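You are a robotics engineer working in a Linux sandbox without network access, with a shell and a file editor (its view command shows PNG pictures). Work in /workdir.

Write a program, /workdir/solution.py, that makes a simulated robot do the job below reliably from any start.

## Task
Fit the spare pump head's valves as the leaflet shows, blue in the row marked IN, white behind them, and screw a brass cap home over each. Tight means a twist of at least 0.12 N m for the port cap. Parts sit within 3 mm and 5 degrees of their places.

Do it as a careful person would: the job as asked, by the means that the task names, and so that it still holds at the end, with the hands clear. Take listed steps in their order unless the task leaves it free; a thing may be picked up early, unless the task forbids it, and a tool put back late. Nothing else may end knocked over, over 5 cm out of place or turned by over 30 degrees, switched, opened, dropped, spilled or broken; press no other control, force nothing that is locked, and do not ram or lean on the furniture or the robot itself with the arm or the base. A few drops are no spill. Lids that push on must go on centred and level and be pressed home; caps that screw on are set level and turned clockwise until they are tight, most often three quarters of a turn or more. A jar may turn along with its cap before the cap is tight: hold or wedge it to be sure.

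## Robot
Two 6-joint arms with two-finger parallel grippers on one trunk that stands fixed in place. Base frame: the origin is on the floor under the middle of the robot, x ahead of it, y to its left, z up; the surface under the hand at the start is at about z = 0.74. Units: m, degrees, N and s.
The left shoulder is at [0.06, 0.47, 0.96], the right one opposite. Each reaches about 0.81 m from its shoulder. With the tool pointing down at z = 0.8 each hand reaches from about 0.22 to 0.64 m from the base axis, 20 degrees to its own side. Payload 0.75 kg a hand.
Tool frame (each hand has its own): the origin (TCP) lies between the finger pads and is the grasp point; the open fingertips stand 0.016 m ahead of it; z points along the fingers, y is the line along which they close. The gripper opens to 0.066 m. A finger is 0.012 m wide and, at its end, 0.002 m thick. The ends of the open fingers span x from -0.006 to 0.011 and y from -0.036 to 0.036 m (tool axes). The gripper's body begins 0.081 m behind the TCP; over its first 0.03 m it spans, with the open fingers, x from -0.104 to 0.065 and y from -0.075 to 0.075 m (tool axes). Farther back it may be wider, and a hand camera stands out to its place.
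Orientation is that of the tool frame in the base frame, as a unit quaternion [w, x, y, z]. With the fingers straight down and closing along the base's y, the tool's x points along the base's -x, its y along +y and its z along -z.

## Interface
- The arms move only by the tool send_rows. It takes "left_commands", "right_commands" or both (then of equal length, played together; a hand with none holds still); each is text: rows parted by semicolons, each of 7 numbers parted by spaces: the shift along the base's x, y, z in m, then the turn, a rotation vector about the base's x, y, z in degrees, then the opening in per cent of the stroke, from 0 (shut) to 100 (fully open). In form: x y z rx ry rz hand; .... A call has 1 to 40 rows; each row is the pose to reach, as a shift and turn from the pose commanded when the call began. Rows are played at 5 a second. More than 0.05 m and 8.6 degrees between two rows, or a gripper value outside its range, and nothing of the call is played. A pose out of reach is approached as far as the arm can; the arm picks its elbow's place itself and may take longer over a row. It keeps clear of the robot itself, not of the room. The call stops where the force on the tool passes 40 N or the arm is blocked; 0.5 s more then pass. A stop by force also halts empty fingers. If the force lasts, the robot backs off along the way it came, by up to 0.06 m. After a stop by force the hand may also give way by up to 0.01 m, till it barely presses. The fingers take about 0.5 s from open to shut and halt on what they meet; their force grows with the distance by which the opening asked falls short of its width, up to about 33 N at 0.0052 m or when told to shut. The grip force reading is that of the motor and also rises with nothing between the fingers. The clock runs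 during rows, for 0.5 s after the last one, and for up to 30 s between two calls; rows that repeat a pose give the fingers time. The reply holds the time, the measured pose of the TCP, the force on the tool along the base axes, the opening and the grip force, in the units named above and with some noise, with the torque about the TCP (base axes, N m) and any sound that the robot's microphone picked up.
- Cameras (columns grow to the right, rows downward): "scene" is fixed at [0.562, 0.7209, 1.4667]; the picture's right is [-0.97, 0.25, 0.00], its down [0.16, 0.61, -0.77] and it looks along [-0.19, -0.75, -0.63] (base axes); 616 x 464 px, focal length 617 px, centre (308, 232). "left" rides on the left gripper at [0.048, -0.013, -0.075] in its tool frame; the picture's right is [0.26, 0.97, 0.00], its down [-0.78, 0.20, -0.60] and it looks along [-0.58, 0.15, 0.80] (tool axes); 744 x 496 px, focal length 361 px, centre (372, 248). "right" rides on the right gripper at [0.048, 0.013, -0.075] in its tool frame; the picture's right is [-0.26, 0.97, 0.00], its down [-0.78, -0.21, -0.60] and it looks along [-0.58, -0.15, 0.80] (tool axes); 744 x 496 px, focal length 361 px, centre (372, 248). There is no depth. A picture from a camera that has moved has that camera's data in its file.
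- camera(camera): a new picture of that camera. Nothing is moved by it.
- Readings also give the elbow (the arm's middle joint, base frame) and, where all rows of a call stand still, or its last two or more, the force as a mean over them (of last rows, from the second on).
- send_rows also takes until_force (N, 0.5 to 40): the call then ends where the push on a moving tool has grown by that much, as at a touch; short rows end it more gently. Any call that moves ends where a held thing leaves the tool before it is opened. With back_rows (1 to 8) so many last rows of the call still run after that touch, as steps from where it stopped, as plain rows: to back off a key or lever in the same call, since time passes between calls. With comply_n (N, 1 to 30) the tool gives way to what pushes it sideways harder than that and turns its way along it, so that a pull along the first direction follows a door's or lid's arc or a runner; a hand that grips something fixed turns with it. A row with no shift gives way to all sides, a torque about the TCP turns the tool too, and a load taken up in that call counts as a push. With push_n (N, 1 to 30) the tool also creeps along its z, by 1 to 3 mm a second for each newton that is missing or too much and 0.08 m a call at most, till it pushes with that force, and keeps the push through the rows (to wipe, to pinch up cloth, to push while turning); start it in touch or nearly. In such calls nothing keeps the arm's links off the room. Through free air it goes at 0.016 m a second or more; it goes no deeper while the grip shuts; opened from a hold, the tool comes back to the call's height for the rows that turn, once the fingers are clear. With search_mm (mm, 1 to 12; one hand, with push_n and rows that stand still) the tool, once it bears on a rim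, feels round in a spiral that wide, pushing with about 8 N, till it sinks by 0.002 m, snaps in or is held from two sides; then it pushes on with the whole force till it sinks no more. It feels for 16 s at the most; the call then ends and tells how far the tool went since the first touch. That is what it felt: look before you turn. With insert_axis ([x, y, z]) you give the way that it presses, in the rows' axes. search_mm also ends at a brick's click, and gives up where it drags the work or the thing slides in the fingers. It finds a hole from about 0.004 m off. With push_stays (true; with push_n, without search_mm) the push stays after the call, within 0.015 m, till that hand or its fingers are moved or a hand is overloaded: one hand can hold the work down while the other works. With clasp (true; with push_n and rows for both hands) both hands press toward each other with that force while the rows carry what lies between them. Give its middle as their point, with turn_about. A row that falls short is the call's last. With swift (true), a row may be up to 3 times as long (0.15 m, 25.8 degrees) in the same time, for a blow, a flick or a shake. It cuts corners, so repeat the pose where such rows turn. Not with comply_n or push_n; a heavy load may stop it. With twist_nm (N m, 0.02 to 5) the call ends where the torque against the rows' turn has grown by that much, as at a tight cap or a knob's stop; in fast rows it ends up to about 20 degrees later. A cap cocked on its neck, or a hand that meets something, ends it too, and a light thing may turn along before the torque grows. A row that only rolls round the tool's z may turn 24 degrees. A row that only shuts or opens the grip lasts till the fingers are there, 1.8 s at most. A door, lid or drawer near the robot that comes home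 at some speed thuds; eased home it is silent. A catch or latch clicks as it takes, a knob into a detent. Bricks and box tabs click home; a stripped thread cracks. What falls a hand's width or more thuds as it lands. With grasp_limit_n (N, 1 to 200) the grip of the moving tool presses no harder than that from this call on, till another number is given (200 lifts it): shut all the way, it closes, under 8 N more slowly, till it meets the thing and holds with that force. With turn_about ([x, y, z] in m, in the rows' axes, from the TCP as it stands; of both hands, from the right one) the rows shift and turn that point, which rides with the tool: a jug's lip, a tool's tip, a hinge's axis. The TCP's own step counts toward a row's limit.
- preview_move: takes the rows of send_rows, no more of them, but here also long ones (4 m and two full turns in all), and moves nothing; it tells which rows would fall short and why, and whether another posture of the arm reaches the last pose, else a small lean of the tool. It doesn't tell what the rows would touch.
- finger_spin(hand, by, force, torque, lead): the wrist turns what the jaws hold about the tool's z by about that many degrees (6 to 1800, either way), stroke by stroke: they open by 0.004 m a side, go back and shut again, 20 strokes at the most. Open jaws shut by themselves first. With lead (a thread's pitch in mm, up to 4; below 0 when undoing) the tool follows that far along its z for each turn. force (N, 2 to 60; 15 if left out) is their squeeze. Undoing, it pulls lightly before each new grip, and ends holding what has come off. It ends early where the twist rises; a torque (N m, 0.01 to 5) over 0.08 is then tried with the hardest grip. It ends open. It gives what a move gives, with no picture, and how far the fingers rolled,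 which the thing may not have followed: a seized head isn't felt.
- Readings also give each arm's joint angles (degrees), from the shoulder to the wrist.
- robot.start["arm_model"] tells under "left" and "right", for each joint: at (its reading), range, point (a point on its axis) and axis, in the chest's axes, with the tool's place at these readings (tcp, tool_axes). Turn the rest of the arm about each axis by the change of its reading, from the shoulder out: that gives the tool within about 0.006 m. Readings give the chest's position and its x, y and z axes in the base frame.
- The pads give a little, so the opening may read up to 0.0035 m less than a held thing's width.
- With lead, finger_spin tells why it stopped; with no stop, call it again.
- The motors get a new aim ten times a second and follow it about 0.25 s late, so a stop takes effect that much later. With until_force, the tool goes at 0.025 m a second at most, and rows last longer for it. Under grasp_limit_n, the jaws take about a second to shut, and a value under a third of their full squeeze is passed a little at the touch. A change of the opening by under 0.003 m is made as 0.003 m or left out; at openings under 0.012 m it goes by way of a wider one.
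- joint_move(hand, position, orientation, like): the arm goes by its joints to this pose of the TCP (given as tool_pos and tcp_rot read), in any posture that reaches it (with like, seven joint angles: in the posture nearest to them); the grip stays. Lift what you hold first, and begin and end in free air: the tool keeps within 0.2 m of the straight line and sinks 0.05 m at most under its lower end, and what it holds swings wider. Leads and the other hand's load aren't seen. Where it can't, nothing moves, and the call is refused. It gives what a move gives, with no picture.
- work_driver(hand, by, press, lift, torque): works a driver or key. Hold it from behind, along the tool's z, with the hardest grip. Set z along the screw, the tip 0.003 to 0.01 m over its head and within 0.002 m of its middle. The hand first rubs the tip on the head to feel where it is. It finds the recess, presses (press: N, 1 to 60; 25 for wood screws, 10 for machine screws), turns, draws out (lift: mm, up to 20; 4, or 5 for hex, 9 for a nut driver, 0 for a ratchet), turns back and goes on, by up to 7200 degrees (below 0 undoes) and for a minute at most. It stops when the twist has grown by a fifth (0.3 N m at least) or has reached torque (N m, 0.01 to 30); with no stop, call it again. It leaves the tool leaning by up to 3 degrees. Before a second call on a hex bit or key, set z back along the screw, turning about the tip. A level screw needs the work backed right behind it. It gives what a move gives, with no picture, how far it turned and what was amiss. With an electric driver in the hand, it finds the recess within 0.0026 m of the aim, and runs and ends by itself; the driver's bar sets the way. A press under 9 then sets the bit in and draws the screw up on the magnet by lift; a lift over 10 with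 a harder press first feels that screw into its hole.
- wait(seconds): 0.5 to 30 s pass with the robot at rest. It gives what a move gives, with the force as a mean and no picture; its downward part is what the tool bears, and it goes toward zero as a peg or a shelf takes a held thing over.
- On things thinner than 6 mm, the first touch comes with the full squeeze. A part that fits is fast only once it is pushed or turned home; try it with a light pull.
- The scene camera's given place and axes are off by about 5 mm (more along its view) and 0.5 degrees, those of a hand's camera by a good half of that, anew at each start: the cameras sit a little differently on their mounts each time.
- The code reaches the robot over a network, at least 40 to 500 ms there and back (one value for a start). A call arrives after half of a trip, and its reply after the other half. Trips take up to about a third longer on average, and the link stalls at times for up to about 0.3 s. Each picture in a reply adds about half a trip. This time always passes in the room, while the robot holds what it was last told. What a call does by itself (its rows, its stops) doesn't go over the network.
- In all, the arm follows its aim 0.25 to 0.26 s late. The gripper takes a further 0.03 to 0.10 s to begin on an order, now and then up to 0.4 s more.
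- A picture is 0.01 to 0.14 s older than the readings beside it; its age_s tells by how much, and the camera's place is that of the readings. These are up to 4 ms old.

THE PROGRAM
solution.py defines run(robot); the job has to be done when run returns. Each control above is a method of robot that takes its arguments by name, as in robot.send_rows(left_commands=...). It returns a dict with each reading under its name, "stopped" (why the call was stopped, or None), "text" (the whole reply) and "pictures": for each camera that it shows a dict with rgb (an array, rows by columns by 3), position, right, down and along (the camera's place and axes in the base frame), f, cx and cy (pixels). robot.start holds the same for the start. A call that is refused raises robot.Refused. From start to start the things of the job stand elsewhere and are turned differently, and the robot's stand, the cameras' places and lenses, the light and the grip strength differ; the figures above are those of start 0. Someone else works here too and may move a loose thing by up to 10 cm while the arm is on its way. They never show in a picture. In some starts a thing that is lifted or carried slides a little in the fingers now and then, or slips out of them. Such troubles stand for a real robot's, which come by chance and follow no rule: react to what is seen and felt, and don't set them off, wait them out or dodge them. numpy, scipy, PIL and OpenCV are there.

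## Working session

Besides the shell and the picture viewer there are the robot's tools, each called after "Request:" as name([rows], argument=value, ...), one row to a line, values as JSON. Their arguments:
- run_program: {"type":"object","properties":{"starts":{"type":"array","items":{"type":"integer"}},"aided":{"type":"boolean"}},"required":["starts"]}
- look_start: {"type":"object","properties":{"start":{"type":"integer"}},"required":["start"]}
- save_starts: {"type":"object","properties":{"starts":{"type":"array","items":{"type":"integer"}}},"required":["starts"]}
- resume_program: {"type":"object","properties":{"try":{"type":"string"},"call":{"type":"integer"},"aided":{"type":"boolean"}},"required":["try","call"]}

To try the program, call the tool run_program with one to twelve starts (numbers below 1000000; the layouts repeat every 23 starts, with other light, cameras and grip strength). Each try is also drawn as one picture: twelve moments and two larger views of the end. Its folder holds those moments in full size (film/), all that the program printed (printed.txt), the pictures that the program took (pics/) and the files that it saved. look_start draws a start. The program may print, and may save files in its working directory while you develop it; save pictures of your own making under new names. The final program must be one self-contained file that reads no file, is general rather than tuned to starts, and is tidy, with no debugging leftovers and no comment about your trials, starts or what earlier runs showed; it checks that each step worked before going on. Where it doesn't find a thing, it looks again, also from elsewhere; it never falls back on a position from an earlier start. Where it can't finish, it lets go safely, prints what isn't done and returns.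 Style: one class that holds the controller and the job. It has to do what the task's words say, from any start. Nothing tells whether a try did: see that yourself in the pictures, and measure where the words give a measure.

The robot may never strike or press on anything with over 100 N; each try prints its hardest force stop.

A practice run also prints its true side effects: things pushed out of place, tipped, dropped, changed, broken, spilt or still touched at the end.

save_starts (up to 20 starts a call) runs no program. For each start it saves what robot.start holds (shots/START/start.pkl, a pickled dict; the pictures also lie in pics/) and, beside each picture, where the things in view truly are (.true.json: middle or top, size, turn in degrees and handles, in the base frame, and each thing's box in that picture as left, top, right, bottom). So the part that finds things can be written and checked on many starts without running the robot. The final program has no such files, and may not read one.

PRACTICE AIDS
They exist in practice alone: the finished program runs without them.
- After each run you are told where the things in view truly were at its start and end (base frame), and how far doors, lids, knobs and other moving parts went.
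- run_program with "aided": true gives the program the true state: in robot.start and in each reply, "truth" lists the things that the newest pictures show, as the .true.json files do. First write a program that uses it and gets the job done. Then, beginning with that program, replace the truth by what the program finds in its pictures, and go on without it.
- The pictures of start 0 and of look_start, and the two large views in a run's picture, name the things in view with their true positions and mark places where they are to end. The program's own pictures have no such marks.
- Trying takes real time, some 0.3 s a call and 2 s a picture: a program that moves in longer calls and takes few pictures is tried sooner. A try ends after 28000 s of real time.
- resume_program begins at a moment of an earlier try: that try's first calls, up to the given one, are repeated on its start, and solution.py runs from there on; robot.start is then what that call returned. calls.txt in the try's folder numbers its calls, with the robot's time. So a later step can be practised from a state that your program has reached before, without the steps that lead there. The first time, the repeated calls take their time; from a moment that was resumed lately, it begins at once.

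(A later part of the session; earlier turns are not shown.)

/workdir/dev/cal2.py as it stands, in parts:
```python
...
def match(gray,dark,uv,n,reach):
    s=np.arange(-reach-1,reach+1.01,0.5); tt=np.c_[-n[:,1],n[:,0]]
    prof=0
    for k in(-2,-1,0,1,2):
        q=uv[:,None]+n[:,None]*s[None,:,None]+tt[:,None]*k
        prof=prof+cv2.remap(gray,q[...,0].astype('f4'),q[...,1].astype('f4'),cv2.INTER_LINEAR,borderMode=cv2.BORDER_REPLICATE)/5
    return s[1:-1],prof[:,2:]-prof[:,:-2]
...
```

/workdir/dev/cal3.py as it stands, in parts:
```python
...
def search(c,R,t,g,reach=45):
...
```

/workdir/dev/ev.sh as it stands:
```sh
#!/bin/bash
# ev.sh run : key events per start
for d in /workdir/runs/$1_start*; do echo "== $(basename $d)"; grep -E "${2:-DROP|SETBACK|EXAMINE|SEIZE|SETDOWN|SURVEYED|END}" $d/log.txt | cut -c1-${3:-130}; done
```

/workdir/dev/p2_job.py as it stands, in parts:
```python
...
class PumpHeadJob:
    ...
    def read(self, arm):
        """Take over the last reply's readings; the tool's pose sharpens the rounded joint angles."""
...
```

Request:
run_program(starts=[41,42,43,44])

```text
start 41: the program ran to its end; ended at 1110 s after 525 calls; force stops 0; side effects: none; picture: runs/022_start41/film.png
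truly, at the start (base frame, m): inlet valve middle [0.512, -0.115, 0.753], turned -177.0 degrees; inlet valve middle [0.623, -0.206, 0.753], turned -176.0 degrees; inlet valve middle [0.647, -0.25, 0.753], turned 45.0 degrees; outlet valve middle [0.349, -0.132, 0.753], turned 143.0 degrees; outlet valve middle [0.37, -0.341, 0.753], turned 166.0 degrees; outlet valve middle [0.303, -0.301, 0.753], turned -94.0 degrees; port cap middle [0.532, -0.037, 0.751], turned 175.0 degrees; port cap middle [0.636, -0.11, 0.751], turned -24.0 degrees; port cap middle [0.466, -0.07, 0.751], turned 170.0 degrees; port cap middle [0.462, -0.127, 0.751], turned 173.0 degrees; port cap middle [0.401, -0.071, 0.751], turned -164.0 degrees; port cap middle [0.304, -0.101, 0.751], turned -89.0 degrees; leaflet middle [0.491, -0.476, 0.873], turned -178.0 degrees
truly, at the end (base frame, m): inlet valve middle [0.424, -0.215, 0.773], turned 145.0 degrees; outlet valve middle [0.424, -0.265, 0.773], turned 110.0 degrees; port cap middle [0.52, -0.215, 0.784], turned 160.0 degrees; port cap middle [0.424, -0.215, 0.784], turned -67.0 degrees; port cap middle [0.472, -0.215, 0.784], turned 157.0 degrees; port cap middle [0.472, -0.265, 0.784], turned 175.0 degrees; port cap middle [0.52, -0.265, 0.784], turned 176.0 degrees; port cap middle [0.424, -0.265, 0.784], turned -65.0 degrees; leaflet middle [0.491, -0.476, 0.873], turned -178.0 degrees
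truly, parts that move: brown mailer right inner wall turns from 90 (shut) to 0 (open) degrees: -0 at the start, -0 to -0 on the way, -0 at the end; brown mailer right wall top turns from 90 (shut) to 0 (open) degrees: -0 at the start, -0 to -0 on the way, -0 at the end; brown mailer right lid wing turns from 90 (shut) to 0 (open) degrees: 0 at the start, 0 to 0 on the way, 0 at the end; brown mailer right outer wall turns from 90 (shut) to 0 (open) degrees: -0 at the start, -0 to -0 on the way, -0 at the end; brown mailer right back ear turns from 90 (shut) to 0 (open) degrees: 0 at the start, 0 to 0 on the way, 0 at the end
All six valves are fitted and all six caps are tight.

start 42: the program ran to its end; ended at 1063 s after 535 calls; force stops 0; side effects: none; picture: runs/022_start42/film.png
truly, at the start (base frame, m): inlet valve middle [0.531, 0.206, 0.753], turned -109.0 degrees; inlet valve middle [0.6, 0.24, 0.753], turned -130.0 degrees; inlet valve middle [0.625, -0.004, 0.753], turned -79.0 degrees; outlet valve middle [0.401, 0.007, 0.753], turned -149.0 degrees; outlet valve middle [0.437, -0.051, 0.753], turned -144.0 degrees; outlet valve middle [0.591, -0.049, 0.753], turned -87.0 degrees; port cap middle [0.514, 0.278, 0.751], turned -134.0 degrees; port cap middle [0.461, 0.213, 0.751], turned -128.0 degrees; port cap middle [0.485, 0.15, 0.751], turned -137.0 degrees; port cap middle [0.412, 0.129, 0.751], turned -139.0 degrees; port cap middle [0.37, 0.088, 0.751], turned -129.0 degrees; port cap middle [0.335, 0.158, 0.751], turned -157.0 degrees; nozzle kit box middle [0.647, 0.265, 0.75], turned -42.0 degrees; brown mailer right inner wall middle [0.666, 0.376, 0.741], turned to -0.0 degrees (shut 90.0, open 0.0); brown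 mailer right wall top middle [0.69, 0.4, 0.741], turned to -0.0 degrees (shut 90.0, open 0.0); brown mailer right front ear middle [0.665, 0.491, 0.741], turned to -0.0 degrees (shut 90.0, open 0.0)
truly, at the end (base frame, m): port cap middle [0.487, 0.042, 0.784], turned -146.0 degrees; port cap middle [0.555, 0.11, 0.784], turned -77.0 degrees; port cap middle [0.59, 0.074, 0.784], turned -67.0 degrees; port cap middle [0.556, 0.04, 0.784], turned 179.0 degrees; port cap middle [0.521, 0.076, 0.784], turned -51.0 degrees; port cap middle [0.523, 0.006, 0.784], turned -63.0 degrees; tap lever middle [0.5, -0.454, 1.02], turned to -0.0 degrees (shut 0.0, open 90.0)
truly, parts that move: brown mailer right inner wall turns from 90 (shut) to 0 (open) degrees: -0 at the start, -0 to -0 on the way, -0 at the end; brown mailer right wall top turns from 90 (shut) to 0 (open) degrees: -0 at the start, -0 to -0 on the way, -0 at the end; brown mailer right front ear turns from 90 (shut) to 0 (open) degrees: -0 at the start, -0 to -0 on the way, -0 at the end; tap lever turns from 0 (shut) to 90 (open) degrees: -0 at the start, -0 to -0 on the way, -0 at the end; brown mailer right lid wing turns from 90 (shut) to 0 (open) degrees: 0 at the start, 0 to 0 on the way, 0 at the end; brown mailer right outer wall turns from 90 (shut) to 0 (open) degrees: -0 at the start, -0 to -0 on the way, -0 at the end; brown mailer right back ear turns from 90 (shut) to 0 (open) degrees: 0 at the start, 0 to 0 on the way, 0 at the end
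All six valves are fitted and all six caps are tight.

start 43: the program ran to its end; ended at 1249 s after 532 calls; force stops 0; side effects: none; picture: runs/022_start43/film.png
truly, at the start (base frame, m): inlet valve middle [0.603, 0.217, 0.753], turned -100.0 degrees; inlet valve middle [0.652, 0.173, 0.753], turned -92.0 degrees; inlet valve middle [0.664, 0.12, 0.753], turned -83.0 degrees; outlet valve middle [0.406, -0.01, 0.753], turned -78.0 degrees; outlet valve middle [0.442, -0.053, 0.753], turned -107.0 degrees; outlet valve middle [0.481, -0.1, 0.753], turned -103.0 degrees; port cap middle [0.438, 0.27, 0.751], turned -174.0 degrees; port cap middle [0.54, 0.236, 0.751], turned -173.0 degrees; port cap middle [0.513, 0.185, 0.751], turned 125.0 degrees; port cap middle [0.429, 0.133, 0.751], turned -35.0 degrees; port cap middle [0.377, 0.105, 0.751], turned 123.0 degrees; port cap middle [0.354, 0.019, 0.751], turned -174.0 degrees; leaflet middle [0.7, -0.076, 0.873], turned -132.0 degrees; nozzle kit box middle [0.647, 0.265, 0.75], turned -42.0 degrees; brown mailer right inner wall middle [0.666, 0.376, 0.741], turned to -0.0 degrees (shut 90.0, open 0.0); brown mailer right wall top middle [0.69, 0.4, 0.741], turned to -0.0 degrees (shut 90.0, open 0.0)
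truly, at the end (base frame, m): port cap middle [0.487, 0.042, 0.784], turned 155.0 degrees; port cap middle [0.555, 0.11, 0.784], turned -136.0 degrees; port cap middle [0.556, 0.04, 0.784], turned 119.0 degrees; port cap middle [0.523, 0.006, 0.784], turned 62.0 degrees; port cap middle [0.521, 0.076, 0.784], turned 128.0 degrees; port cap middle [0.59, 0.074, 0.784], turned -65.0 degrees
truly, parts that move: brown mailer right inner wall turns from 90 (shut) to 0 (open) degrees: -0 at the start, -0 to -0 on the way, -0 at the end; brown mailer right wall top turns from 90 (shut) to 0 (open) degrees: -0 at the start, -0 to -0 on the way, -0 at the end; brown mailer right lid wing turns from 90 (shut) to 0 (open) degrees: 0 at the start, 0 to 0 on the way, 0 at the end; brown mailer right outer wall turns from 90 (shut) to 0 (open) degrees: -0 at the start, -0 to -0 on the way, -0 at the end; brown mailer right back ear turns from 90 (shut) to 0 (open) degrees: 0 at the start, 0 to 0 on the way, 0 at the end; tap lever turns from 0 (shut) to 90 (open) degrees: -0 at the start, -0 to -0 on the way, -0 at the end
All six valves are fitted and all six caps are tight.

start 44: the program ran to its end; ended at 1082 s after 536 calls; force stops 0; side effects: none; picture: runs/022_start44/film.png
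truly, at the start (base frame, m): inlet valve middle [0.626, 0.214, 0.753], turned -129.0 degrees; inlet valve middle [0.668, 0.128, 0.753], turned -34.0 degrees; inlet valve middle [0.704, 0.15, 0.753], turned -125.0 degrees; outlet valve middle [0.382, -0.011, 0.753], turned -146.0 degrees; outlet valve middle [0.435, -0.055, 0.753], turned -91.0 degrees; outlet valve middle [0.485, -0.079, 0.753], turned -67.0 degrees; port cap middle [0.453, 0.282, 0.751], turned 74.0 degrees; port cap middle [0.582, 0.236, 0.751], turned -137.0 degrees; port cap middle [0.47, 0.201, 0.751], turned -106.0 degrees; port cap middle [0.408, 0.153, 0.751], turned -50.0 degrees; port cap middle [0.438, 0.108, 0.751], turned -46.0 degrees; port cap middle [0.325, 0.173, 0.751], turned -145.0 degrees; nozzle kit box middle [0.647, 0.265, 0.75], turned -42.0 degrees; brown mailer right inner wall middle [0.666, 0.376, 0.741], turned to -0.0 degrees (shut 90.0, open 0.0); brown mailer right wall top middle [0.69, 0.4, 0.741], turned to -0.0 degrees (shut 90.0, open 0.0); leaflet middle [0.741, -0.074, 0.873], turned -131.0 degrees
truly, at the end (base frame, m): port cap middle [0.521, 0.076, 0.784], turned 69.0 degrees; port cap middle [0.556, 0.04, 0.784], turned -60.0 degrees; port cap middle [0.59, 0.074, 0.784], turned -128.0 degrees; port cap middle [0.523, 0.006, 0.784], turned -88.0 degrees; port cap middle [0.555, 0.11, 0.784], turned -16.0 degrees; port cap middle [0.487, 0.042, 0.784], turned -169.0 degrees; tap lever middle [0.5, -0.454, 1.02], turned to -0.0 degrees (shut 0.0, open 90.0)
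truly, parts that move: brown mailer right inner wall turns from 90 (shut) to 0 (open) degrees: -0 at the start, -0 to -0 on the way, -0 at the end; brown mailer right wall top turns from 90 (shut) to 0 (open) degrees: -0 at the start, -0 to -0 on the way, -0 at the end; brown mailer right back ear turns from 90 (shut) to 0 (open) degrees: 0 at the start, 0 to 0 on the way, 0 at the end; brown mailer right lid wing turns from 90 (shut) to 0 (open) degrees: 0 at the start, 0 to 0 on the way, 0 at the end; brown mailer right outer wall turns from 90 (shut) to 0 (open) degrees: -0 at the start, -0 to -0 on the way, -0 at the end; brown mailer right front ear turns from 90 (shut) to 0 (open) degrees: -0 at the start, -0 to -0 on the way, -0 at the end; tap lever turns from 0 (shut) to 90 (open) degrees: -0 at the start, -0 to -0 on the way, -0 at the end
All six valves are fitted and all six caps are tight.
```

View /workdir/runs/022_start41/film.png

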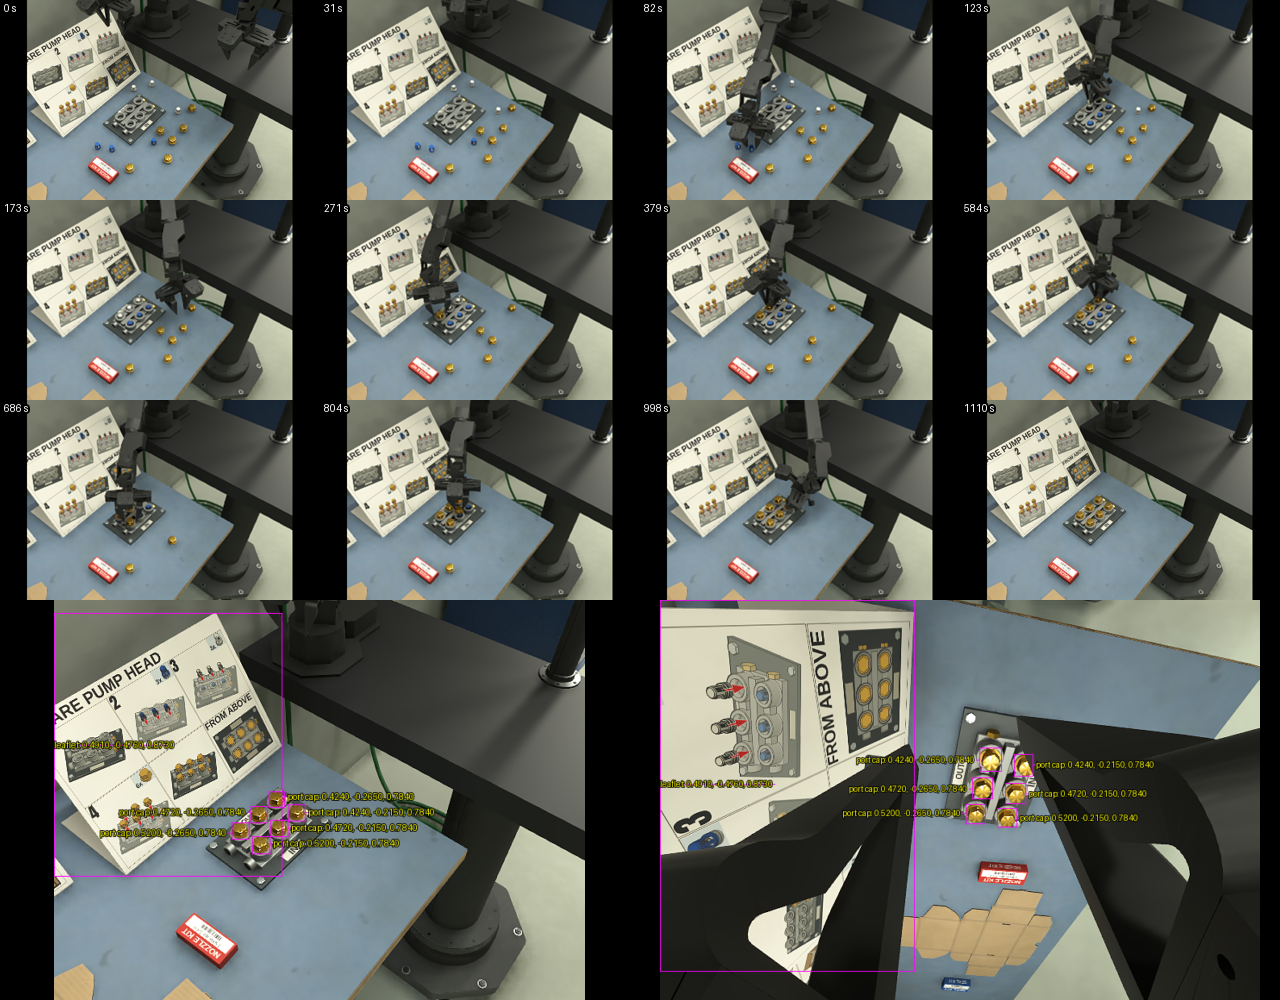

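```bash
cd /workdir; dev/ev.sh 022 "SETBACK|END|EXAMINE|SEIZE"; ls runs/022_start41 | grep -v '^v\|^ck'; L=runs/022_start41/log.txt; n=$(grep -n "CHECKPOINT cap" $L | sed -n 2p | cut -d: -f1); sed -n "$((n-32)),$((n))p" $L | grep -v miss | cut -c1-210
```

```text
== 022_start41
1110 #525 END 6
== 022_start42
1063 #535 END 6
== 022_start43
1248 #532 END 6
== 022_start44
1082 #536 END 6
calls.txt
film
film.png
log.txt
pics
printed.txt
solution.py
 294 #159    r  8 tip [-49.0 24.6 48.2] h-125.4 t18.1 w37.4 F [-9.8 -2.4 0.9] Tz -0.06
 296 #160    r  3 tip [-48.3 24.4 47.9] h-145.2 t18.1 w21.2 F [8.9 2.8 -0.4] Tz 0.01
 298 #161    r  3 tip [-48.4 24.9 47.7] h-165.2 t18.0 w21.2 F [-9.4 -5.3 4.9] Tz 0.0
 299 #162    r  3 tip [-48.5 24.9 47.7] h174.6 t18.2 w21.2 F [-9.5 -5.8 2.3] Tz 0.09
 302 #163    r  8 tip [-48.2 25.4 47.4] h-125.5 t17.9 w37.4 F [-9.3 -2.3 2.3] Tz -0.04
 305 #164    r  3 tip [-47.6 25.1 47.4] h-145.2 t17.9 w21.2 F [7.5 2.9 -1.6] Tz 0.04
 306 #165    r  3 tip [-47.5 24.9 47.2] h-165.4 t17.7 w21.2 F [-10.8 -6.3 1.8] Tz -0.01
 308 #166    r  3 tip [-47.7 25.0 47.2] h174.3 t17.9 w21.2 F [-10.6 -5.7 2.7] Tz 0.04
 311 #167    r  8 tip [-48.5 25.0 47.9] h-125.4 t17.9 w37.4 F [-9.5 -3.2 1.2] Tz -0.02
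 311 #168   look 48
 311 #168   sight True 0.74 137 [0.0 0.1 0.1 0.1 0.0 -0.4]
 311 #168   fit visib True 0.81 131 [-48.0 24.9 32.7] yaw -127.1 lean 0.2 moved [0.2 0.1 -1.8 0.1 0.1 -0.3]
 314 #169    r  3 tip [-47.9 24.7 47.2] h-145.4 t17.9 w21.2 F [7.2 0.9 -2.2] Tz 0.07
 315 #170    r  3 tip [-48.0 24.8 47.3] h-164.8 t17.9 w21.2 F [-7.9 -5.3 -0.1] Tz 0.13
 316 #171    r  3 tip [-48.4 25.1 47.2] h175.8 t18.2 w21.2 F [-7.6 -5.0 1.0] Tz 0.25
 319 #172    r  8 tip [-49.2 25.1 48.0] h-125.6 t18.1 w37.4 F [-9.0 -3.7 0.9] Tz -0.03
 321 #173    r  3 tip [-48.0 24.3 48.1] h-127.1 t18.0 w21.6 F [-4.3 -2.1 -5.3] Tz 0.06 STOP stopped in row 4 (right hand): the torque grew by the amount asked; the commanded pose is now the measured one stopped
 322 #174    r  1 tip [-46.7 25.1 45.5] h-125.3 t17.5 w36.4 F [-8.7 -3.3 1.2] Tz -0.06
 322 #175   look 49
 322 #175   sight True 0.71 138 [-0.0 -0.0 -0.1 -0.2 -0.1 -0.0]
 322 #175   fit visib True 0.83 130 [-48.0 24.9 32.5] yaw -124.3 lean 0.3 moved [0.2 0.2 1.0 0.1 0.1 -0.5]
 325 #176    r  3 tip [-47.8 24.8 45.0] h-129.5 t17.9 w22.0 F [-3.4 -0.7 -5.7] Tz 0.03 STOP stopped in row 4 (right hand): the torque grew by the amount asked; the commanded pose is now the measured one stopped
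 326 #177    r  1 tip [-46.9 24.9 44.9] h-124.7 t17.3 w36.7 F [-9.9 -2.4 1.6] Tz -0.06
 326 #178   look 50
 326 #178   sight True 0.69 138 [0.0 -0.0 0.0 0.2 0.1 0.0]
 326 #178   fit visib True 0.81 130 [-48.0 24.9 32.4] yaw -124.4 lean 0.3 moved [0.2 0.3 0.9 0.1 0.1 -0.6]
 326 #178 CHECKPOINT cap[4, 5, 0, 1, 2]
```

```bash
cd /workdir && cat > dev/tight.py <<'E'
import re,sys,glob
for f in sorted(glob.glob(f'runs/{sys.argv[1]}_start*/log.txt')):
    T=open(f).read()
    for seg in re.split(r'PLAN ',T)[1:]:
        m=re.match(r'(\w+) cap .* port (\d) tilt (\S+)',seg)
        if not m: continue
        ev=[];n=0;down=0
        for l in seg.split('\n'):
            t=re.search(r' [lr] +(\d+) tip \[(\S+) (\S+) (\S+)\] h(\S+) t(\S+) w(\S+) .*Tz (\S+)(.*)',l)
            if t and float(t[7])<30 and float(t[4])<53 and int(t[1])>0 and abs(float(t[2]))<55 and abs(float(t[3]))<30:
                ev.append('%.2f%s%s'%(float(t[8]),'S' if 'torque grew' in t[9] else 'F' if 'STOP' in t[9] else '','w' if float(t[7])>22.3 else ''))
            elif t and float(t[7])>30 and int(t[1])>6 and float(t[4])<53 and ev: ev.append('|'); n+=1
            t=re.search(r'fit visib (\w+) (\S+) \d+ \[(\S+) (\S+) (\S+)\] yaw (\S+)',l)
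            if t: ev.append('[%s,%.0f]'%(t[5],float(t[6])%60))
        print(f[13:-8].ljust(5),m[1][0],m[2],m[3][:2],'n%d'%n,' '.join(ev[-int(sys.argv[2]) if len(sys.argv)>2 else -13:]))
E
python3 dev/tight.py 022; grep -il "crack\|thud" runs/022_*/log.txt
```

```text
t41   r 3 18 n18 0.04 -0.01 0.04 | [32.7,53] 0.07 0.13 0.25 | 0.06S [32.5,56] 0.03S [32.4,56]
t41   r 4 15 n17 0.06 -0.02 0.09 | [32.9,56] 0.06 0.06 0.24 | 0.09S [32.7,55] 0.06S [32.7,55]
t41   r 5 12 n18 0.06 0.04 0.07 | [32.8,54] 0.02 0.09 0.31 | 0.07S [32.7,55] 0.02S [32.6,55]
t41   r 0 21 n18 0.01 0.08 0.09 | [32.0,38] 0.01 0.16 0.29 | 0.01S [31.8,40] 0.01S [32.0,40]
t41   r 1 15 n16 0.02 0.05 0.05 | [33.2,38] 0.01 0.09 0.27 | 0.00S [32.9,37] 0.29w [33.0,37]
t41   r 2 30 n18 0.19 0.14 0.16 | [32.9,52] 0.20 0.24 0.42 | -0.13S [32.7,53] -0.17S [32.5,53]
t42   l 3 30 n17 0.06 0.08 0.12 | [32.8,8] 0.03 0.16 0.27 | 0.26w [32.6,9] 0.29w [32.5,9]
t42   l 4 33 n17 0.06 0.00 0.10 | [33.0,14] 0.12 0.11 0.32 | 0.30w [32.7,15] 0.05S [32.7,15]
t42   l 5 30 n16 0.09 -0.01 0.05 | [32.8,11] 0.09 0.13 0.29 | 0.31w [32.6,12] 0.07S [32.7,12]
t42   l 0 18 n17 0.01 0.10 0.04 | [32.8,58] -0.01 0.15 0.34 | 0.26w [32.7,58] 0.05S [32.6,58]
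t42   l 1 18 n17 0.07 0.03 0.04 | [33.1,24] 0.05 0.10 0.24 | 0.34w [32.9,24] 0.07S [32.8,24]
t42   l 2 15 n17 0.02 0.05 0.06 | [32.7,50] 0.02 0.18 0.31 | 0.05S [32.7,49] 0.00S [32.7,49]
t43   l 3 33 n17 0.07 0.06 0.08 | [32.9,8] 0.05 0.12 0.33 | 0.03S [32.6,10] -0.03Sw [32.8,10]
t43   l 4 33 n17 0.04 0.02 0.09 | [33.0,13] 0.09 0.09 0.27 | 0.03S [32.7,14] 0.10S [32.7,14]
t43   l 5 36 n18 0.11 0.01 0.05 | [33.0,14] 0.11 0.10 0.31 | 0.02S [32.7,16] -0.05S [32.8,16]
t43   l 0 21 n17 0.00 0.04 0.04 | [32.5,58] -0.04 0.14 0.34 | 0.14S [32.5,58] 0.10S [32.5,58]
t43   l 1 21 n17 0.09 0.04 0.03 | [33.0,24] 0.08 0.10 0.26 | 0.01S [32.6,23] 0.01S [32.8,23]
t43   l 2 15 n17 0.00 0.03 0.03 | [32.6,50] 0.02 0.13 0.26 | 0.08S [32.4,50] -0.01S [32.1,50]
t44   l 3 30 n16 0.00 0.10 0.09 | [32.9,8] 0.06 0.09 0.27 | 0.06S [32.8,7] 0.08S [32.8,7]
t44   l 4 30 n16 0.08 0.01 0.07 | [33.0,14] 0.07 0.16 0.27 | 0.33w [32.8,16] 0.00S [32.8,15]
t44   l 5 33 n16 0.02 0.13 0.07 | [33.1,46] 0.01 0.17 0.33 | 0.10S [32.8,47] 0.07S [32.7,47]
t44   l 0 18 n17 0.02 -0.01 0.03 | [32.9,1] 0.03 0.13 0.29 | 0.10S [32.8,60] 0.00S [32.4,60]
t44   l 1 18 n17 0.10 0.06 0.02 | [33.2,24] 0.11 0.10 0.21 | 0.08S [32.9,24] 0.37w [32.9,24]
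t44   l 2 18 n17 0.12 0.10 -0.01 | [33.2,25] 0.08 0.12 0.22 | 0.02S [32.9,26] -0.07S [32.9,25]
```

```bash
cd /workdir && cat dev/p1_vision.py
```

```text
"""Fits the spare pump head's six valves and screws a brass cap home over each.

Places are kept in the pump head's frame: the origin on the bench under its middle, x along the rows of ports and y
away from the robot. A stance is the place of the fingertips, the heading that the tool leans towards, and its tilt.
The arms are soft and their readings are off, so each arm's model is corrected whenever its camera sees the head.
"""
import itertools
from collections import namedtuple
from types import SimpleNamespace

import cv2
import numpy as np
from scipy import ndimage, optimize

MM, RAD = 0.001, np.pi / 180
UP = np.array([0.0, 0, 1])

BENCH_HEIGHT = 0.74
RIM = 40 * MM
PLATE = np.array([97, 69]) * MM
PORTS = np.array([[x, y, 0] for y in (-25, 25) for x in (-48, 0, 48)]) * MM
VALVE_BODY = ((9.7, 0.2, 3), (10, 6, 9.6), (7.45, 9.7, 25))
CAP_BODY = ((10.4, 0.5, 6.3), (15, 7, 8.8), (11, 9, 21.7))


def frame(turn=(0, 0, 0), shift=(0, 0, 0)):
    """4x4 transform from a rotation vector (radians) and a shift."""
    out = np.eye(4)
    out[:3, :3] = cv2.Rodrigues(np.array(turn, float))[0]
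    out[:3, 3] = shift
    return out


def nudge(x):
    return frame(x[:3], x[3:6])


def twist_of(pose):
    """Inverse of nudge."""
    r = pose[:3, :3]
    axis = np.array([r[2, 1] - r[1, 2], r[0, 2] - r[2, 0], r[1, 0] - r[0, 1]]) / 2
    sine, cosine = np.linalg.norm(axis), (np.trace(r) - 1) / 2
    if cosine < -0.99:
        return np.r_[cv2.Rodrigues(r)[0].ravel(), pose[:3, 3]]
    return np.r_[axis * np.arctan2(sine, cosine) / max(sine, 1e-12), pose[:3, 3]]


def inv(pose):
    out = np.eye(4)
    out[:3, :3] = pose[:3, :3].T
    out[:3, 3] = -pose[:3, :3].T @ pose[:3, 3]
    return out


def apply(pose, points):
    return np.asarray(points) @ pose[:3, :3].T + pose[:3, 3]


def make_view(picture):
    rgb = picture["rgb"].astype(np.float32)
    pose = np.eye(4)
    pose[:3] = np.array([picture[k] for k in ("right", "down", "along", "position")]).T
    return SimpleNamespace(rgb=rgb, log=np.log(cv2.GaussianBlur(rgb, (0, 0), 0.7) + 25), pose=pose, f=picture["f"],
                           centre=np.array([picture["cx"], picture["cy"]]) - 0.5,
                           hidden=np.zeros(rgb.shape[:2], np.uint8))


def project(view, points):
    return points[..., :2] / np.maximum(points[..., 2:], 1e-3) * view.f + view.centre


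def sample(image, uv):
    uv = uv.astype(np.float32)
    return cv2.remap(image, uv[..., 0], uv[..., 1], cv2.INTER_LINEAR, borderMode=cv2.BORDER_REPLICATE)


def masked_mean(image, mask):
    return cv2.filter2D(image.astype(np.float32), -1, (mask / mask.sum()).astype(np.float32))


def circle(radius, z, count=40, centre=(0, 0)):
    """Edge samples as rows of point and tangent, anticlockwise from above."""
    a = np.arange(count) * 2 * np.pi / count
    return np.c_[centre[0] + radius * np.cos(a), centre[1] + radius * np.sin(a), np.full(count, z),
                 -np.sin(a), np.cos(a), np.zeros(count)]


def segment(a, b, count):
    a, b = np.array(a, float), np.array(b, float)
    along = np.linspace(0.08, 0.92, count)[:, None]
    return np.c_[a + (b - a) * along, np.tile((b - a) / np.linalg.norm(b - a), (count, 1))]


def polygon(corners, count):
    return np.vstack([segment(a, b, count) for a, b in zip(corners, np.roll(corners, -1, 0))])


def facing(edges, eye):
    """How far the eye lies outside each sample of an anticlockwise, level outline."""
    return (eye[0] - edges[:, 0]) * edges[:, 4] - (eye[1] - edges[:, 1]) * edges[:, 3]


def behind(edges, eye, centre, radius, low, high):
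    """Which samples an upright cylinder hides from the eye."""
    start, way = edges[:, :3], eye - edges[:, :3]
    rise = np.where(np.abs(way[:, 2]) < 1e-9, 1e-9, way[:, 2])
    first, last = np.sort([(low - start[:, 2]) / rise, (high - start[:, 2]) / rise], axis=0)
    first, last = np.maximum(first, 0), np.minimum(last, 1)
    offset = np.asarray(centre)[:2] - start[:, :2]
    nearest = np.clip((offset * way[:, :2]).sum(1) / ((way[:, :2] ** 2).sum(1) + 1e-12), first, last)
    return (last > first) & (np.linalg.norm(way[:, :2] * nearest[:, None] - offset, axis=1) < radius)


def rectangle(x, y0, y1, z):
    return np.array([[-x, y0, z], [x, y0, z], [x, y1, z], [-x, y1, z]]) * MM


def head_outline(eye, capped=()):
    """The pump head's edges that an eye at this place of the head's frame can see."""
    rims = [circle(18 * MM, RIM, 44, port) for port in PORTS]
    rims += [circle(12.5 * MM, RIM, 36, port) for i, port in enumerate(PORTS) if i not in capped]
    plate = polygon(rectangle(97, -69, 69, 8), 20)
    low = np.vstack([plate[facing(plate, eye) < 0], polygon(rectangle(25, -66, -50, 8), 9),
                     polygon(rectangle(25, 50, 66, 8), 9)])
    for x, y in itertools.product((-0.06, -0.03, 0, 0.03, 0.06), (-0.025, 0.025)):
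        low = low[~behind(low, eye, (x, y), 0.025, 0.009, 0.038)]
    edges = np.vstack(rims + [low])
    for i in capped:
        edges = edges[~behind(edges, eye, PORTS[i], 15.5 * MM, 0.0405, 0.054)]
    return edges


def near_side(eye, radius, z, count):
    edges = circle(radius * MM, z * MM, count)
    return edges[facing(edges, eye) > 0]


def flanks(eye, radius, low, high, count):
    """The two upright lines that bound a cylinder as the eye sees it."""
    towards, half = np.arctan2(eye[1], eye[0]), np.arccos(min(1, radius * MM / np.hypot(*eye[:2])))
    feet = [radius * np.array([np.cos(towards + turn), np.sin(towards + turn)]) for turn in (-half, half)]
    return np.vstack([segment(np.r_[foot, low] * MM, np.r_[foot, high] * MM, count) for foot in feet])


def hexagon(eye):
    """The crown of a cap's hexagon and those of its corners that face the eye."""
    angle, flat = np.arange(12) * np.pi / 6, np.arange(12) % 2
    radius = np.where(flat, 11, 12.7) * MM
    crown = np.c_[radius * np.cos(angle), radius * np.sin(angle), np.where(flat, 22, 21) * MM]
    front = (crown[1::2, :2] * (eye[:2] - crown[1::2, :2])).sum(1) > 0
    corners = [segment([*crown[2 * i, :2], 10 * MM], crown[2 * i], 7) for i in range(6) if front[i] or front[i - 1]]
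    return np.vstack([polygon(crown, 4), *corners])


def cap_outline(eye):
    """An upright cap's visible edges in its own frame: origin under the stub, x through a corner of the hexagon."""
    flange, stub = circle(15 * MM, 9 * MM, 64), near_side(eye, 12.2, 2.5, 40)
    return np.vstack([hexagon(eye), flange[~behind(flange, eye, (0, 0), 12.5 * MM, 0.010, 0.022)],
                      near_side(eye, 14.7, 7.2, 48), stub[~behind(stub, eye, (0, 0), 15.3 * MM, 0.007, 0.009)]])


def valve_outline(eye):
    """An upright valve's visible edges in its own frame: origin under the base."""
    ring = circle(10 * MM, 9.4 * MM, 48)
    lower = np.vstack([ring, near_side(eye, 7.4, 9.8, 24), near_side(eye, 9.9, 6.6, 32), near_side(eye, 9.6, 3, 32),
                       flanks(eye, 7.4, 11, 24, 6), flanks(eye, 10, 4, 9, 3)])
    return np.vstack([circle(7.45 * MM, 24.9 * MM, 48), near_side(eye, 6.3, 26, 24),
                      lower[~behind(lower, eye, (0, 0), 7.3 * MM, 0.010, 0.026)]])


def cylinders(eye, body):
    """The edges of stacked cylinders, each given by its radius and its two ends in millimetres."""
    ends = [circle(radius * MM, z * MM, int(4 * radius)) for radius, low, high in body for z in (low, high)]
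    sides = [flanks(eye, radius, low, high, int((high - low) / 2) + 1) for radius, low, high in body
             if np.hypot(*eye[:2]) > 2 * radius * MM]
    return ends + sides


def unhidden(edges, eye, body):
    for radius, low, high in body:
        edges = edges[~behind(edges, eye, (0, 0), (radius - 0.25) * MM, (low + 0.1) * MM, (high - 0.1) * MM)]
    return edges


def fallen_cap_outline(eye):
    """A cap's edges as seen from any side."""
    return unhidden(np.vstack([hexagon(eye), circle(8 * MM, 0, 30), *cylinders(eye, CAP_BODY[:2])]), eye, CAP_BODY)


def fallen_valve_outline(eye):
    """A valve's edges as seen from any side."""
    return unhidden(np.vstack([circle(5.3 * MM, 0, 24), *cylinders(eye, VALVE_BODY)]), eye, VALVE_BODY)


def reframed(outline, pose):
    """An outline in the frame in which its thing has this pose."""
    def edges(eye):
        own = outline(apply(inv(pose), eye))
        return np.hstack([apply(pose, own[:, :3]), own[:, 3:] @ pose[:3, :3].T])
    return edges


def surface(body, pose):
    """Points round the ends of each of a body's cylinders."""
    return np.array([apply(pose, np.vstack([circle(radius * MM, z * MM, 16)[:, :3] for z in ends]))
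                     for radius, *ends in body])


def silhouette(view, body, pose):
    """The pixels that show a part's own colour; a valve's foot has another."""
    mask = np.zeros(view.hidden.shape, np.float32)
    far_to_near = list(zip(body, surface(body, pose)))[::1 if inv(pose)[2, 3] > 0 else -1]
    for (_, _, high), points in far_to_near:
        cv2.fillConvexPoly(mask, cv2.convexHull(np.round(project(view, points)).astype(np.int32)), float(high > 4))
    return mask


def close_up(view, point, half, cell):
    """The part of a view round a point of the head's frame, scaled so that a pixel is one cell wide there."""
    local = apply(inv(view.pose), point)
    f = local[2] / cell
    grid = np.dstack(np.meshgrid(*[np.arange(-half, half + 1)] * 2)) * view.f / f + project(view, local)
    outside = ((grid < 0) | (grid > np.array(view.hidden.shape[::-1]) - 1)).any(2)
    return SimpleNamespace(log=sample(view.log, grid), hidden=sample(view.hidden, grid) | outside, f=f,
                           centre=half - local[:2] / local[2] * f)


def in_picture(view, edges, pose):
    """Points (camera frame), pixels and picture normals of the samples that the view shows."""
    points = apply(pose, edges[:, :3])
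    uv = project(view, points)
    height, width = view.hidden.shape
    keep = np.flatnonzero((points[:, 2] > 0.012) & (uv > 3).all(1) & (uv < [width - 4, height - 4]).all(1))
    keep = keep[view.hidden[uv[keep, 1].astype(int), uv[keep, 0].astype(int)] == 0]
    tangent = project(view, points[keep] + 1e-5 * edges[keep, 3:6] @ pose[:3, :3].T) - uv[keep]
    tangent /= np.linalg.norm(tangent, axis=1, keepdims=True) + 1e-12
    return edges[keep], points[keep], uv[keep], np.c_[tangent[:, 1], -tangent[:, 0]]


def edge_peaks(view, uv, normal, reach):
    """Offsets along the normals at which the picture has an edge, with strengths from 0 to 1."""
    steps = np.arange(-reach - 1, reach + 1.01, 0.5)
    line = uv[:, None] + normal[:, None] * steps[:, None]
    side = normal[:, None, ::-1] * [1, -1]
    profile = sum(sample(view.log, line + side * k) for k in (-2, -1, 0, 1, 2)) / 5
    slope = np.sqrt(((profile[:, 2:] - profile[:, :-2]) ** 2).mean(2))
    left, mid, right = slope[:, :-2], slope[:, 1:-1], slope[:, 2:]
    peak = (mid > left) & (mid >= right)
    offset = steps[2:-2] + np.where(peak, 0.25 * (left - right) / np.minimum(left - 2 * mid + right, -1e-9), 0)
    return offset, peak * mid ** 2 / (mid ** 2 + 0.04 ** 2)


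def fit_outline(view, outline, guess, spread, start=None, blurs=(2.5, 2, 1.5, 1, 0.8, 0.8)):
    """Refine a thing's pose in the camera frame on the picture's edges.

    spread holds the guess's standard deviations: turns, then shifts, in the thing's frame.
    """
    pose = guess if start is None else start
    prior = np.diag(1 / np.square(spread))
    for blur in blurs:
        edges, points, uv, normal = in_picture(view, outline(inv(pose)[:3, 3]), pose)
        if len(edges) < 12:
            return SimpleNamespace(pose=guess, score=0, share=0, count=0, info=prior * 0)
        pull = np.c_[normal, -(normal * points[:, :2]).sum(1) / points[:, 2]] * view.f / points[:, 2:] @ pose[:3, :3]
        jacobian = np.c_[np.cross(edges[:, :3], pull), pull]
        offset, strength = edge_peaks(view, uv, normal, np.ceil(2.5 * blur))
        home, step = twist_of(inv(pose) @ guess), np.zeros(6)
        for _ in range(6):
            weight = strength * np.exp(-0.5 * ((offset - (jacobian @ step)[:, None]) / blur) ** 2)
            total = weight.sum(1)
            miss, trust = (weight * offset).sum(1) / (total + 1e-9), total / (total + 0.3)
            info = jacobian.T @ (jacobian * trust[:, None]) / (2 * blur) ** 2
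            step = np.linalg.solve(info + prior, jacobian.T @ (trust * miss) / (2 * blur) ** 2 + prior @ home)
        pose = pose @ nudge(step)
    hits = weight.max(1)
    home = twist_of(inv(pose) @ guess)
    return SimpleNamespace(pose=pose, score=hits.sum() - 0.25 * len(hits) - 0.5 * home @ prior @ home,
                           share=hits.mean(), count=len(hits), info=info)


def oriented_edges(grey, blur=1.0):
    """Twelve maps of edge strength, one for each direction of the normal."""
    grey = cv2.GaussianBlur(grey, (0, 0), blur)
    gx, gy = cv2.Sobel(grey, -1, 1, 0) / 8, cv2.Sobel(grey, -1, 0, 1) / 8
    power = gx * gx + gy * gy + 1e-9
    maps = []
    for angle in np.arange(12) * np.pi / 12:
        match = (gx * np.float32(np.cos(angle)) + gy * np.float32(np.sin(angle))) ** 2 / power
        match = np.square(np.square(match)) * power / (power + 0.015 ** 2)
        match = cv2.GaussianBlur(cv2.dilate(match, np.ones((3, 3))), (0, 0), 1.0)
        maps.append(match - cv2.blur(match, (25, 25)))
    return np.array(maps)


def direction_bin(normal):
    return np.round(np.arctan2(normal[:, 1], normal[:, 0]) * 12 / np.pi).astype(int) % 12


def find_head(view, camera, table):
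    """Search a whole picture for the six rims. Returns the best fit and its pose in the camera's parent frame."""
    cell = 1.5 * MM
    x, y = np.meshgrid(np.arange(0.1, 0.9, cell), np.arange(-0.65, 0.65, cell))
    uv = project(view, apply(inv(camera), np.dstack([x, y, np.full(x.shape, table + RIM)])))
    top = sample(view.log.mean(2), uv)
    rho = np.hypot(*np.mgrid[-15:16, -15:16]) * cell
    rim, bore, around = (rho > 0.013) & (rho < 0.0175), rho < 0.0115, (rho > 0.019) & (rho < 0.0225)
    level = masked_mean(top, rim)
    rough = np.sqrt(np.maximum(masked_mean(top * top, rim) - level ** 2, 0))
    ring = np.clip((level - np.maximum(masked_mean(top, bore), masked_mean(top, around) - 0.1)) / (rough + 0.1), 0, 2)
    ring = cv2.dilate(ring * ((uv > 0) & (uv < view.hidden.shape[::-1])).all(2), np.ones((3, 3)))
    found = []
    for yaw in np.radians(np.arange(0, 180, 3)):
        shifts = np.round(apply(frame((0, 0, yaw)), PORTS)[:, :2] / cell).astype(int)
        total = sum(np.roll(ring, (-dy, -dx), (0, 1)) for dx, dy in shifts)
        at = np.unravel_index(total.argmax(), total.shape)
        found.append((total[at], yaw, x[at], y[at]))
    fits = []
    for _, yaw, px, py in sorted(found, reverse=True)[:5]:
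        guess = inv(camera) @ frame((0, 0, yaw), (px, py, table))
        fits.append(fit_outline(view, head_outline, guess, [0.02, 0.02, 0.05, 0.005, 0.005, 0.008]))
    return max(fits, key=lambda fit: fit.score)


def search_outline(view, outline, guess, spread, reach, tries=3):
    """Like fit_outline, but first slides the outline over the picture by up to reach pixels."""
    _, points, uv, normal = in_picture(view, outline(inv(guess)[:3, 3]), guess)
    if len(uv) < 12:
        return fit_outline(view, outline, guess, spread)
    low = np.floor(uv.min(0)).astype(int) - reach - 14
    size = np.ceil(uv.max(0)).astype(int) + reach + 15 - low
    grid = np.dstack(np.meshgrid(np.arange(size[0]), np.arange(size[1]))) + low
    maps = oriented_edges(sample(view.log.mean(2), grid)) * (sample(view.hidden, grid) == 0)
    votes = sum(maps[k, v - reach:v + reach + 1, u - reach:u + reach + 1]
                for k, (u, v) in zip(direction_bin(normal), np.round(uv - low).astype(int)))
    peaks = np.argwhere(votes == ndimage.maximum_filter(votes, 5))
    peaks = peaks[np.argsort(-votes[tuple(peaks.T)])[:tries], ::-1] - reach
    metres = np.median(points[:, 2]) / view.f
    starts = [guess] + [frame(shift=np.r_[peak * metres, 0]) @ guess for peak in peaks if np.abs(peak).max() > 2]
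    return max((fit_outline(view, outline, guess, spread, start) for start in starts), key=lambda fit: fit.score)


def finger_outline(width):
    """Silhouette edges of both fingers in the tool's frame."""
    lines = [([-1.8, -0.13, 15.5], [7.85, -0.13, 15.5], 10), ([-1.8, -0.13, 15.5], [-16.2, 3.8, -25], 24),
             ([7.85, 2.47, 15.5], [14.1, 15.4, -15], 24)]
    return np.vstack([segment(*(np.array(ends) * MM + [0, width / 2, 0]) * [1, side, 1], count)
                      for *ends, count in lines for side in (-1, 1)])


def hide_fingers(view, mount, width):
    """Mark the part of a hand camera's picture that the fingers cover."""
    hull = np.array([[-1.8, -0.1, 15.5], [7.85, -0.1, 15.5], [7.85, 2.5, 15.5], [-29, 7.4, -61], [17.5, 22.5, -32],
                     [27, 5, -45], [31, 5, -58], [31, 25, -58], [27, 25, -45], [-20, 40, -61]]) * MM
    for side in (-1, 1):
        uv = project(view, apply(inv(mount), (hull + [0, width / 2, 0]) * [1, side, 1]))
        cv2.fillConvexPoly(view.hidden, cv2.convexHull(np.round(uv).astype(np.int32)), 1)
    view.hidden = cv2.dilate(view.hidden, np.ones((9, 9)))


def in_port(outline, base):
    """The outline of a part whose base lies at this height in a port, less what the port's wall hides."""
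    def visible(eye):
        edges = outline(eye)
        share = (RIM - base - edges[:, 2]) / (eye[2] - edges[:, 2])
        at_rim = edges[:, :2] + (eye[:2] - edges[:, :2]) * share[:, None]
        return edges[(share < 0) | (np.hypot(*at_rim.T) < 12 * MM)]
    return visible


def colours_at(view, points):
    """Logarithmic colours at a grid of points in the head's frame, and which of them the picture shows."""
    local = apply(inv(view.pose), points)
    uv = project(view, local)
    shown = (local[..., 2] > 0.02) & ((uv > 1) & (uv < np.array(view.hidden.shape[::-1]) - 2)).all(-1)
    return sample(view.log, uv), shown & (sample(view.hidden, uv) == 0)


def level_grid(xs, ys, z):
    x, y = np.meshgrid(xs, ys)
    return np.dstack([x, y, np.full(x.shape, z)])


def label_vote(view):
    """Positive where the labels say that the row nearer to the robot is IN, which is the shorter word."""
    vote = 0
    for side in (-1, 1):
        points = level_grid(np.arange(-22, 22.1, 0.5) * MM, side * np.arange(54.5, 61.6, 0.5) * MM, 8 * MM)
        colour, shown = colours_at(view, points)
        eye, flat = view.pose[:3, 3], points.reshape(-1, 3)
        if not shown.all() or any(behind(flat, eye, port, 22 * MM, 0.009, RIM).any() for port in PORTS):
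            continue
        grey, across = colour.mean((0, 2)), np.abs(points[0, :, 0]) / MM
        paper = np.median(grey[across > 18])
        middle, outer = paper - grey[across < 8].mean(), paper - grey[(across > 10.5) & (across < 14)].mean()
        if middle > 0.1:
            vote += side * np.clip(outer / middle - 0.45, -0.5, 0.5)
    return vote


def leaflet_foot(view):
    """The clearest straight edge from bench to paper behind the head, as strength, normal and distance."""
    best = (0, None, None)
    distances = np.arange(0.1, 0.3, 2 * MM)
    for turn in np.radians(np.arange(-24, 25)):
        points = apply(frame((0, 0, turn)), level_grid(np.arange(-0.2, 0.2, 4 * MM), distances, 0))
        colour, shown = colours_at(view, points)
        red = colour[..., 0]
        step = (np.clip(red[3:] - red[:-3], -0.4, 0.4) * (shown[3:] & shown[:-3])).mean(1)
        if step.max() > best[0]:
            best = (step.max(), np.array([-np.sin(turn), np.cos(turn), 0]), distances[step.argmax()])
    return best
```

```bash
cd /workdir && dev/ev.sh 021 "DROP|SETBACK|EXAMINE|SURVEYED" 100 | awk 'NR<=75'; python3 -m pyflakes dev/main.py 2>&1 | head
```

```text
== 021_start18
  30 #13 SURVEYED 12 []
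  51 #25 DROP blue valve [-2.5 -84.0 10.8]
  54 #28 SETBACK Setback('practice drop')
  79 #38 EXAMINE cap False 0.23 1.06 [-280.5 -157.0 14.0] lean 60 low -0.3 False
  82 #40 EXAMINE cap False 0.25 1.03 [-282.0 -95.5 14.0] lean 58 low 4.5 False
  86 #42 EXAMINE cap False 0.26 0.99 [-364.5 41.0 14.0] lean 66 low 0.1 False
  90 #44 EXAMINE cap False 0.23 1.04 [-367.5 -41.5 14.0] lean 71 low -0.2 False
  97 #46 SURVEYED 12 []
 148 #79 EXAMINE blue valve True 0.58 0.71 [30.8 -91.5 9.3] lean 100 low -1.4 False
 148 #79 SETBACK Setback('a blue valve does not stand where it did')
 175 #89 EXAMINE cap False 0.23 1.01 [-285.0 -98.5 14.0] lean 60 low -1.8 False
 179 #91 EXAMINE cap False 0.25 0.99 [-282.0 -158.5 14.0] lean 61 low 0.2 False
 183 #93 EXAMINE cap False 0.25 0.97 [-364.5 39.5 14.0] lean 66 low 1.0 False
 187 #95 EXAMINE cap False 0.24 1.03 [-369.0 -43.0 14.0] lean 67 low -0.6 False
 193 #97 SURVEYED 10 []
 200 #99 EXAMINE blue valve True 0.61 0.71 [31.1 -91.6 9.5] lean 101 low -1.0 False
 237 #118 EXAMINE blue valve True 0.64 1.09 [121.9 -194.8 13.0] lean 2 low 0.3 True
 273 #144 DROP white valve [77.7 81.5 14.3]
 277 #147 SETBACK Setback('practice drop')
 304 #157 EXAMINE cap False 0.23 1.04 [-285.0 -98.5 14.0] lean 66 low 0.1 False
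 308 #159 EXAMINE cap False 0.24 1.00 [-282.0 -158.5 14.0] lean 61 low -0.5 False
 312 #161 EXAMINE cap False 0.24 1.00 [-364.5 41.0 14.0] lean 65 low 3.0 False
 316 #163 EXAMINE cap False 0.24 1.03 [-369.0 -43.0 14.0] lean 60 low -0.1 False
 320 #165 EXAMINE cap True 0.77 0.98 [-61.6 -204.3 11.0] lean 2 low -0.1 True
 320 #165 SURVEYED 9 []
 402 #219 DROP cap [-3.6 -142.0 12.9]
 406 #222 SETBACK Setback('practice drop')
 431 #232 EXAMINE cap True 0.63 0.71 [-6.7 -205.4 13.8] lean 105 low -4.5 False
 436 #234 EXAMINE cap False 0.23 1.03 [-285.0 -98.5 14.0] lean 12 low 3.7 False
 439 #236 EXAMINE cap False 0.25 1.01 [-282.0 -158.5 14.0] lean 61 low 0.4 False
 443 #238 EXAMINE cap False 0.24 1.00 [-364.5 39.5 14.0] lean 65 low 3.6 False
 447 #240 EXAMINE cap False 0.24 1.03 [-369.0 -43.0 14.0] lean 68 low -0.5 False
 452 #242 EXAMINE cap True 0.78 0.68 [9.9 -117.8 11.0] lean 3 low -1.3 True
 457 #244 SURVEYED 6 []
 464 #246 EXAMINE cap True 0.65 0.74 [-6.4 -205.1 13.7] lean 106 low -5.0 False
 506 #266 EXAMINE cap True 0.74 0.99 [116.9 -196.0 11.0] lean 2 low -0.8 True
 574 #307 DROP cap [103.2 -52.8 7.3]
 578 #310 SETBACK Setback('practice drop')
 596 #318 SURVEYED 4 []
 604 #320 EXAMINE cap True 0.67 1.03 [135.4 -55.8 10.9] lean 179 low -2.9 False
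 604 #320 SETBACK Setback('a cap does not stand where it did')
 624 #328 SURVEYED 4 []
 630 #330 EXAMINE cap True 0.81 0.98 [135.1 -55.7 10.9] lean 179 low -3.8 False
 656 #344 EXAMINE cap True 0.54 0.91 [106.5 -127.4 14.0] lean 103 low -3.2 False
 688 #359 EXAMINE cap True 0.69 1.09 [105.8 -119.7 14.7] lean 57 low -3.1 False
 713 #373 EXAMINE cap True 0.82 1.03 [150.5 -136.2 11.0] lean 1 low -0.9 True
== 021_start4
  25 #13 SURVEYED 12 []
  42 #26 DROP blue valve [-123.0 -47.8 16.9]
  45 #29 SETBACK Setback('practice drop')
  63 #39 EXAMINE cap False 0.17 1.01 [-369.0 41.0 14.0] lean 61 low -1.9 False
  66 #41 EXAMINE blue valve True 0.45 0.77 [-182.8 -47.1 9.7] lean 102 low 4.5 False
  70 #43 EXAMINE cap False 0.17 1.02 [-367.5 -44.5 14.0] lean 4 low 5.8 False
  73 #45 EXAMINE cap False 0.18 1.03 [-420.0 99.5 14.0] lean 59 low 3.1 False
  77 #47 EXAMINE cap False 0.10 1.06 [-286.5 -169.0 14.0] lean 175 low 7.2 False
  80 #49 EXAMINE cap False 0.19 1.02 [-373.5 14.0 14.0] lean 64 low 6.4 False
  85 #51 SURVEYED 12 []
  91 #53 EXAMINE blue valve True 0.59 0.83 [-182.9 -47.7 9.7] lean 101 low 2.1 False
 121 #68 EXAMINE blue valve True 0.57 1.15 [-288.6 -232.2 13.0] lean 1 low 1.3 True
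 195 #129 DROP white valve [47.2 -16.7 6.6]
 198 #132 SETBACK Setback('practice drop')
 215 #142 EXAMINE white valve True 0.55 0.91 [13.4 5.1 43.7] lean 98 low 34.3 False
 223 #144 EXAMINE cap False 0.17 1.00 [-369.0 41.0 14.0] lean 63 low -2.0 False
 226 #146 EXAMINE cap False 0.16 1.03 [-369.0 -43.0 14.0] lean 5 low 5.9 False
 228 #148 EXAMINE cap False 0.18 1.03 [-420.0 99.5 14.0] lean 59 low 6.1 False
 231 #150 EXAMINE cap False 0.20 1.00 [-373.5 15.5 14.0] lean 63 low 10.2 False
 236 #152 SURVEYED 9 []
 242 #154 EXAMINE white valve True 0.65 0.83 [14.1 2.4 49.6] lean 100 low 40.3 False
 271 #168 EXAMINE white valve True 0.68 1.14 [-106.4 -123.2 13.0] lean 2 low 2.2 True
 295 #188 EXAMINE white valve True 0.61 0.64 [138.0 -2.4 13.0] lean 2 low -0.2 True
 340 #224 DROP cap [-35.8 -140.9 10.5]
 343 #227 SETBACK Setback('practice drop')
 362 #237 EXAMINE cap False 0.17 0.98 [-369.0 41.0 14.0] lean 62 low -0.7 False
 365 #239 EXAMINE cap False 0.16 1.01 [-369.0 -44.5 14.0] lean 3 low 6.3 False
python3.13: No module named pyflakes
```

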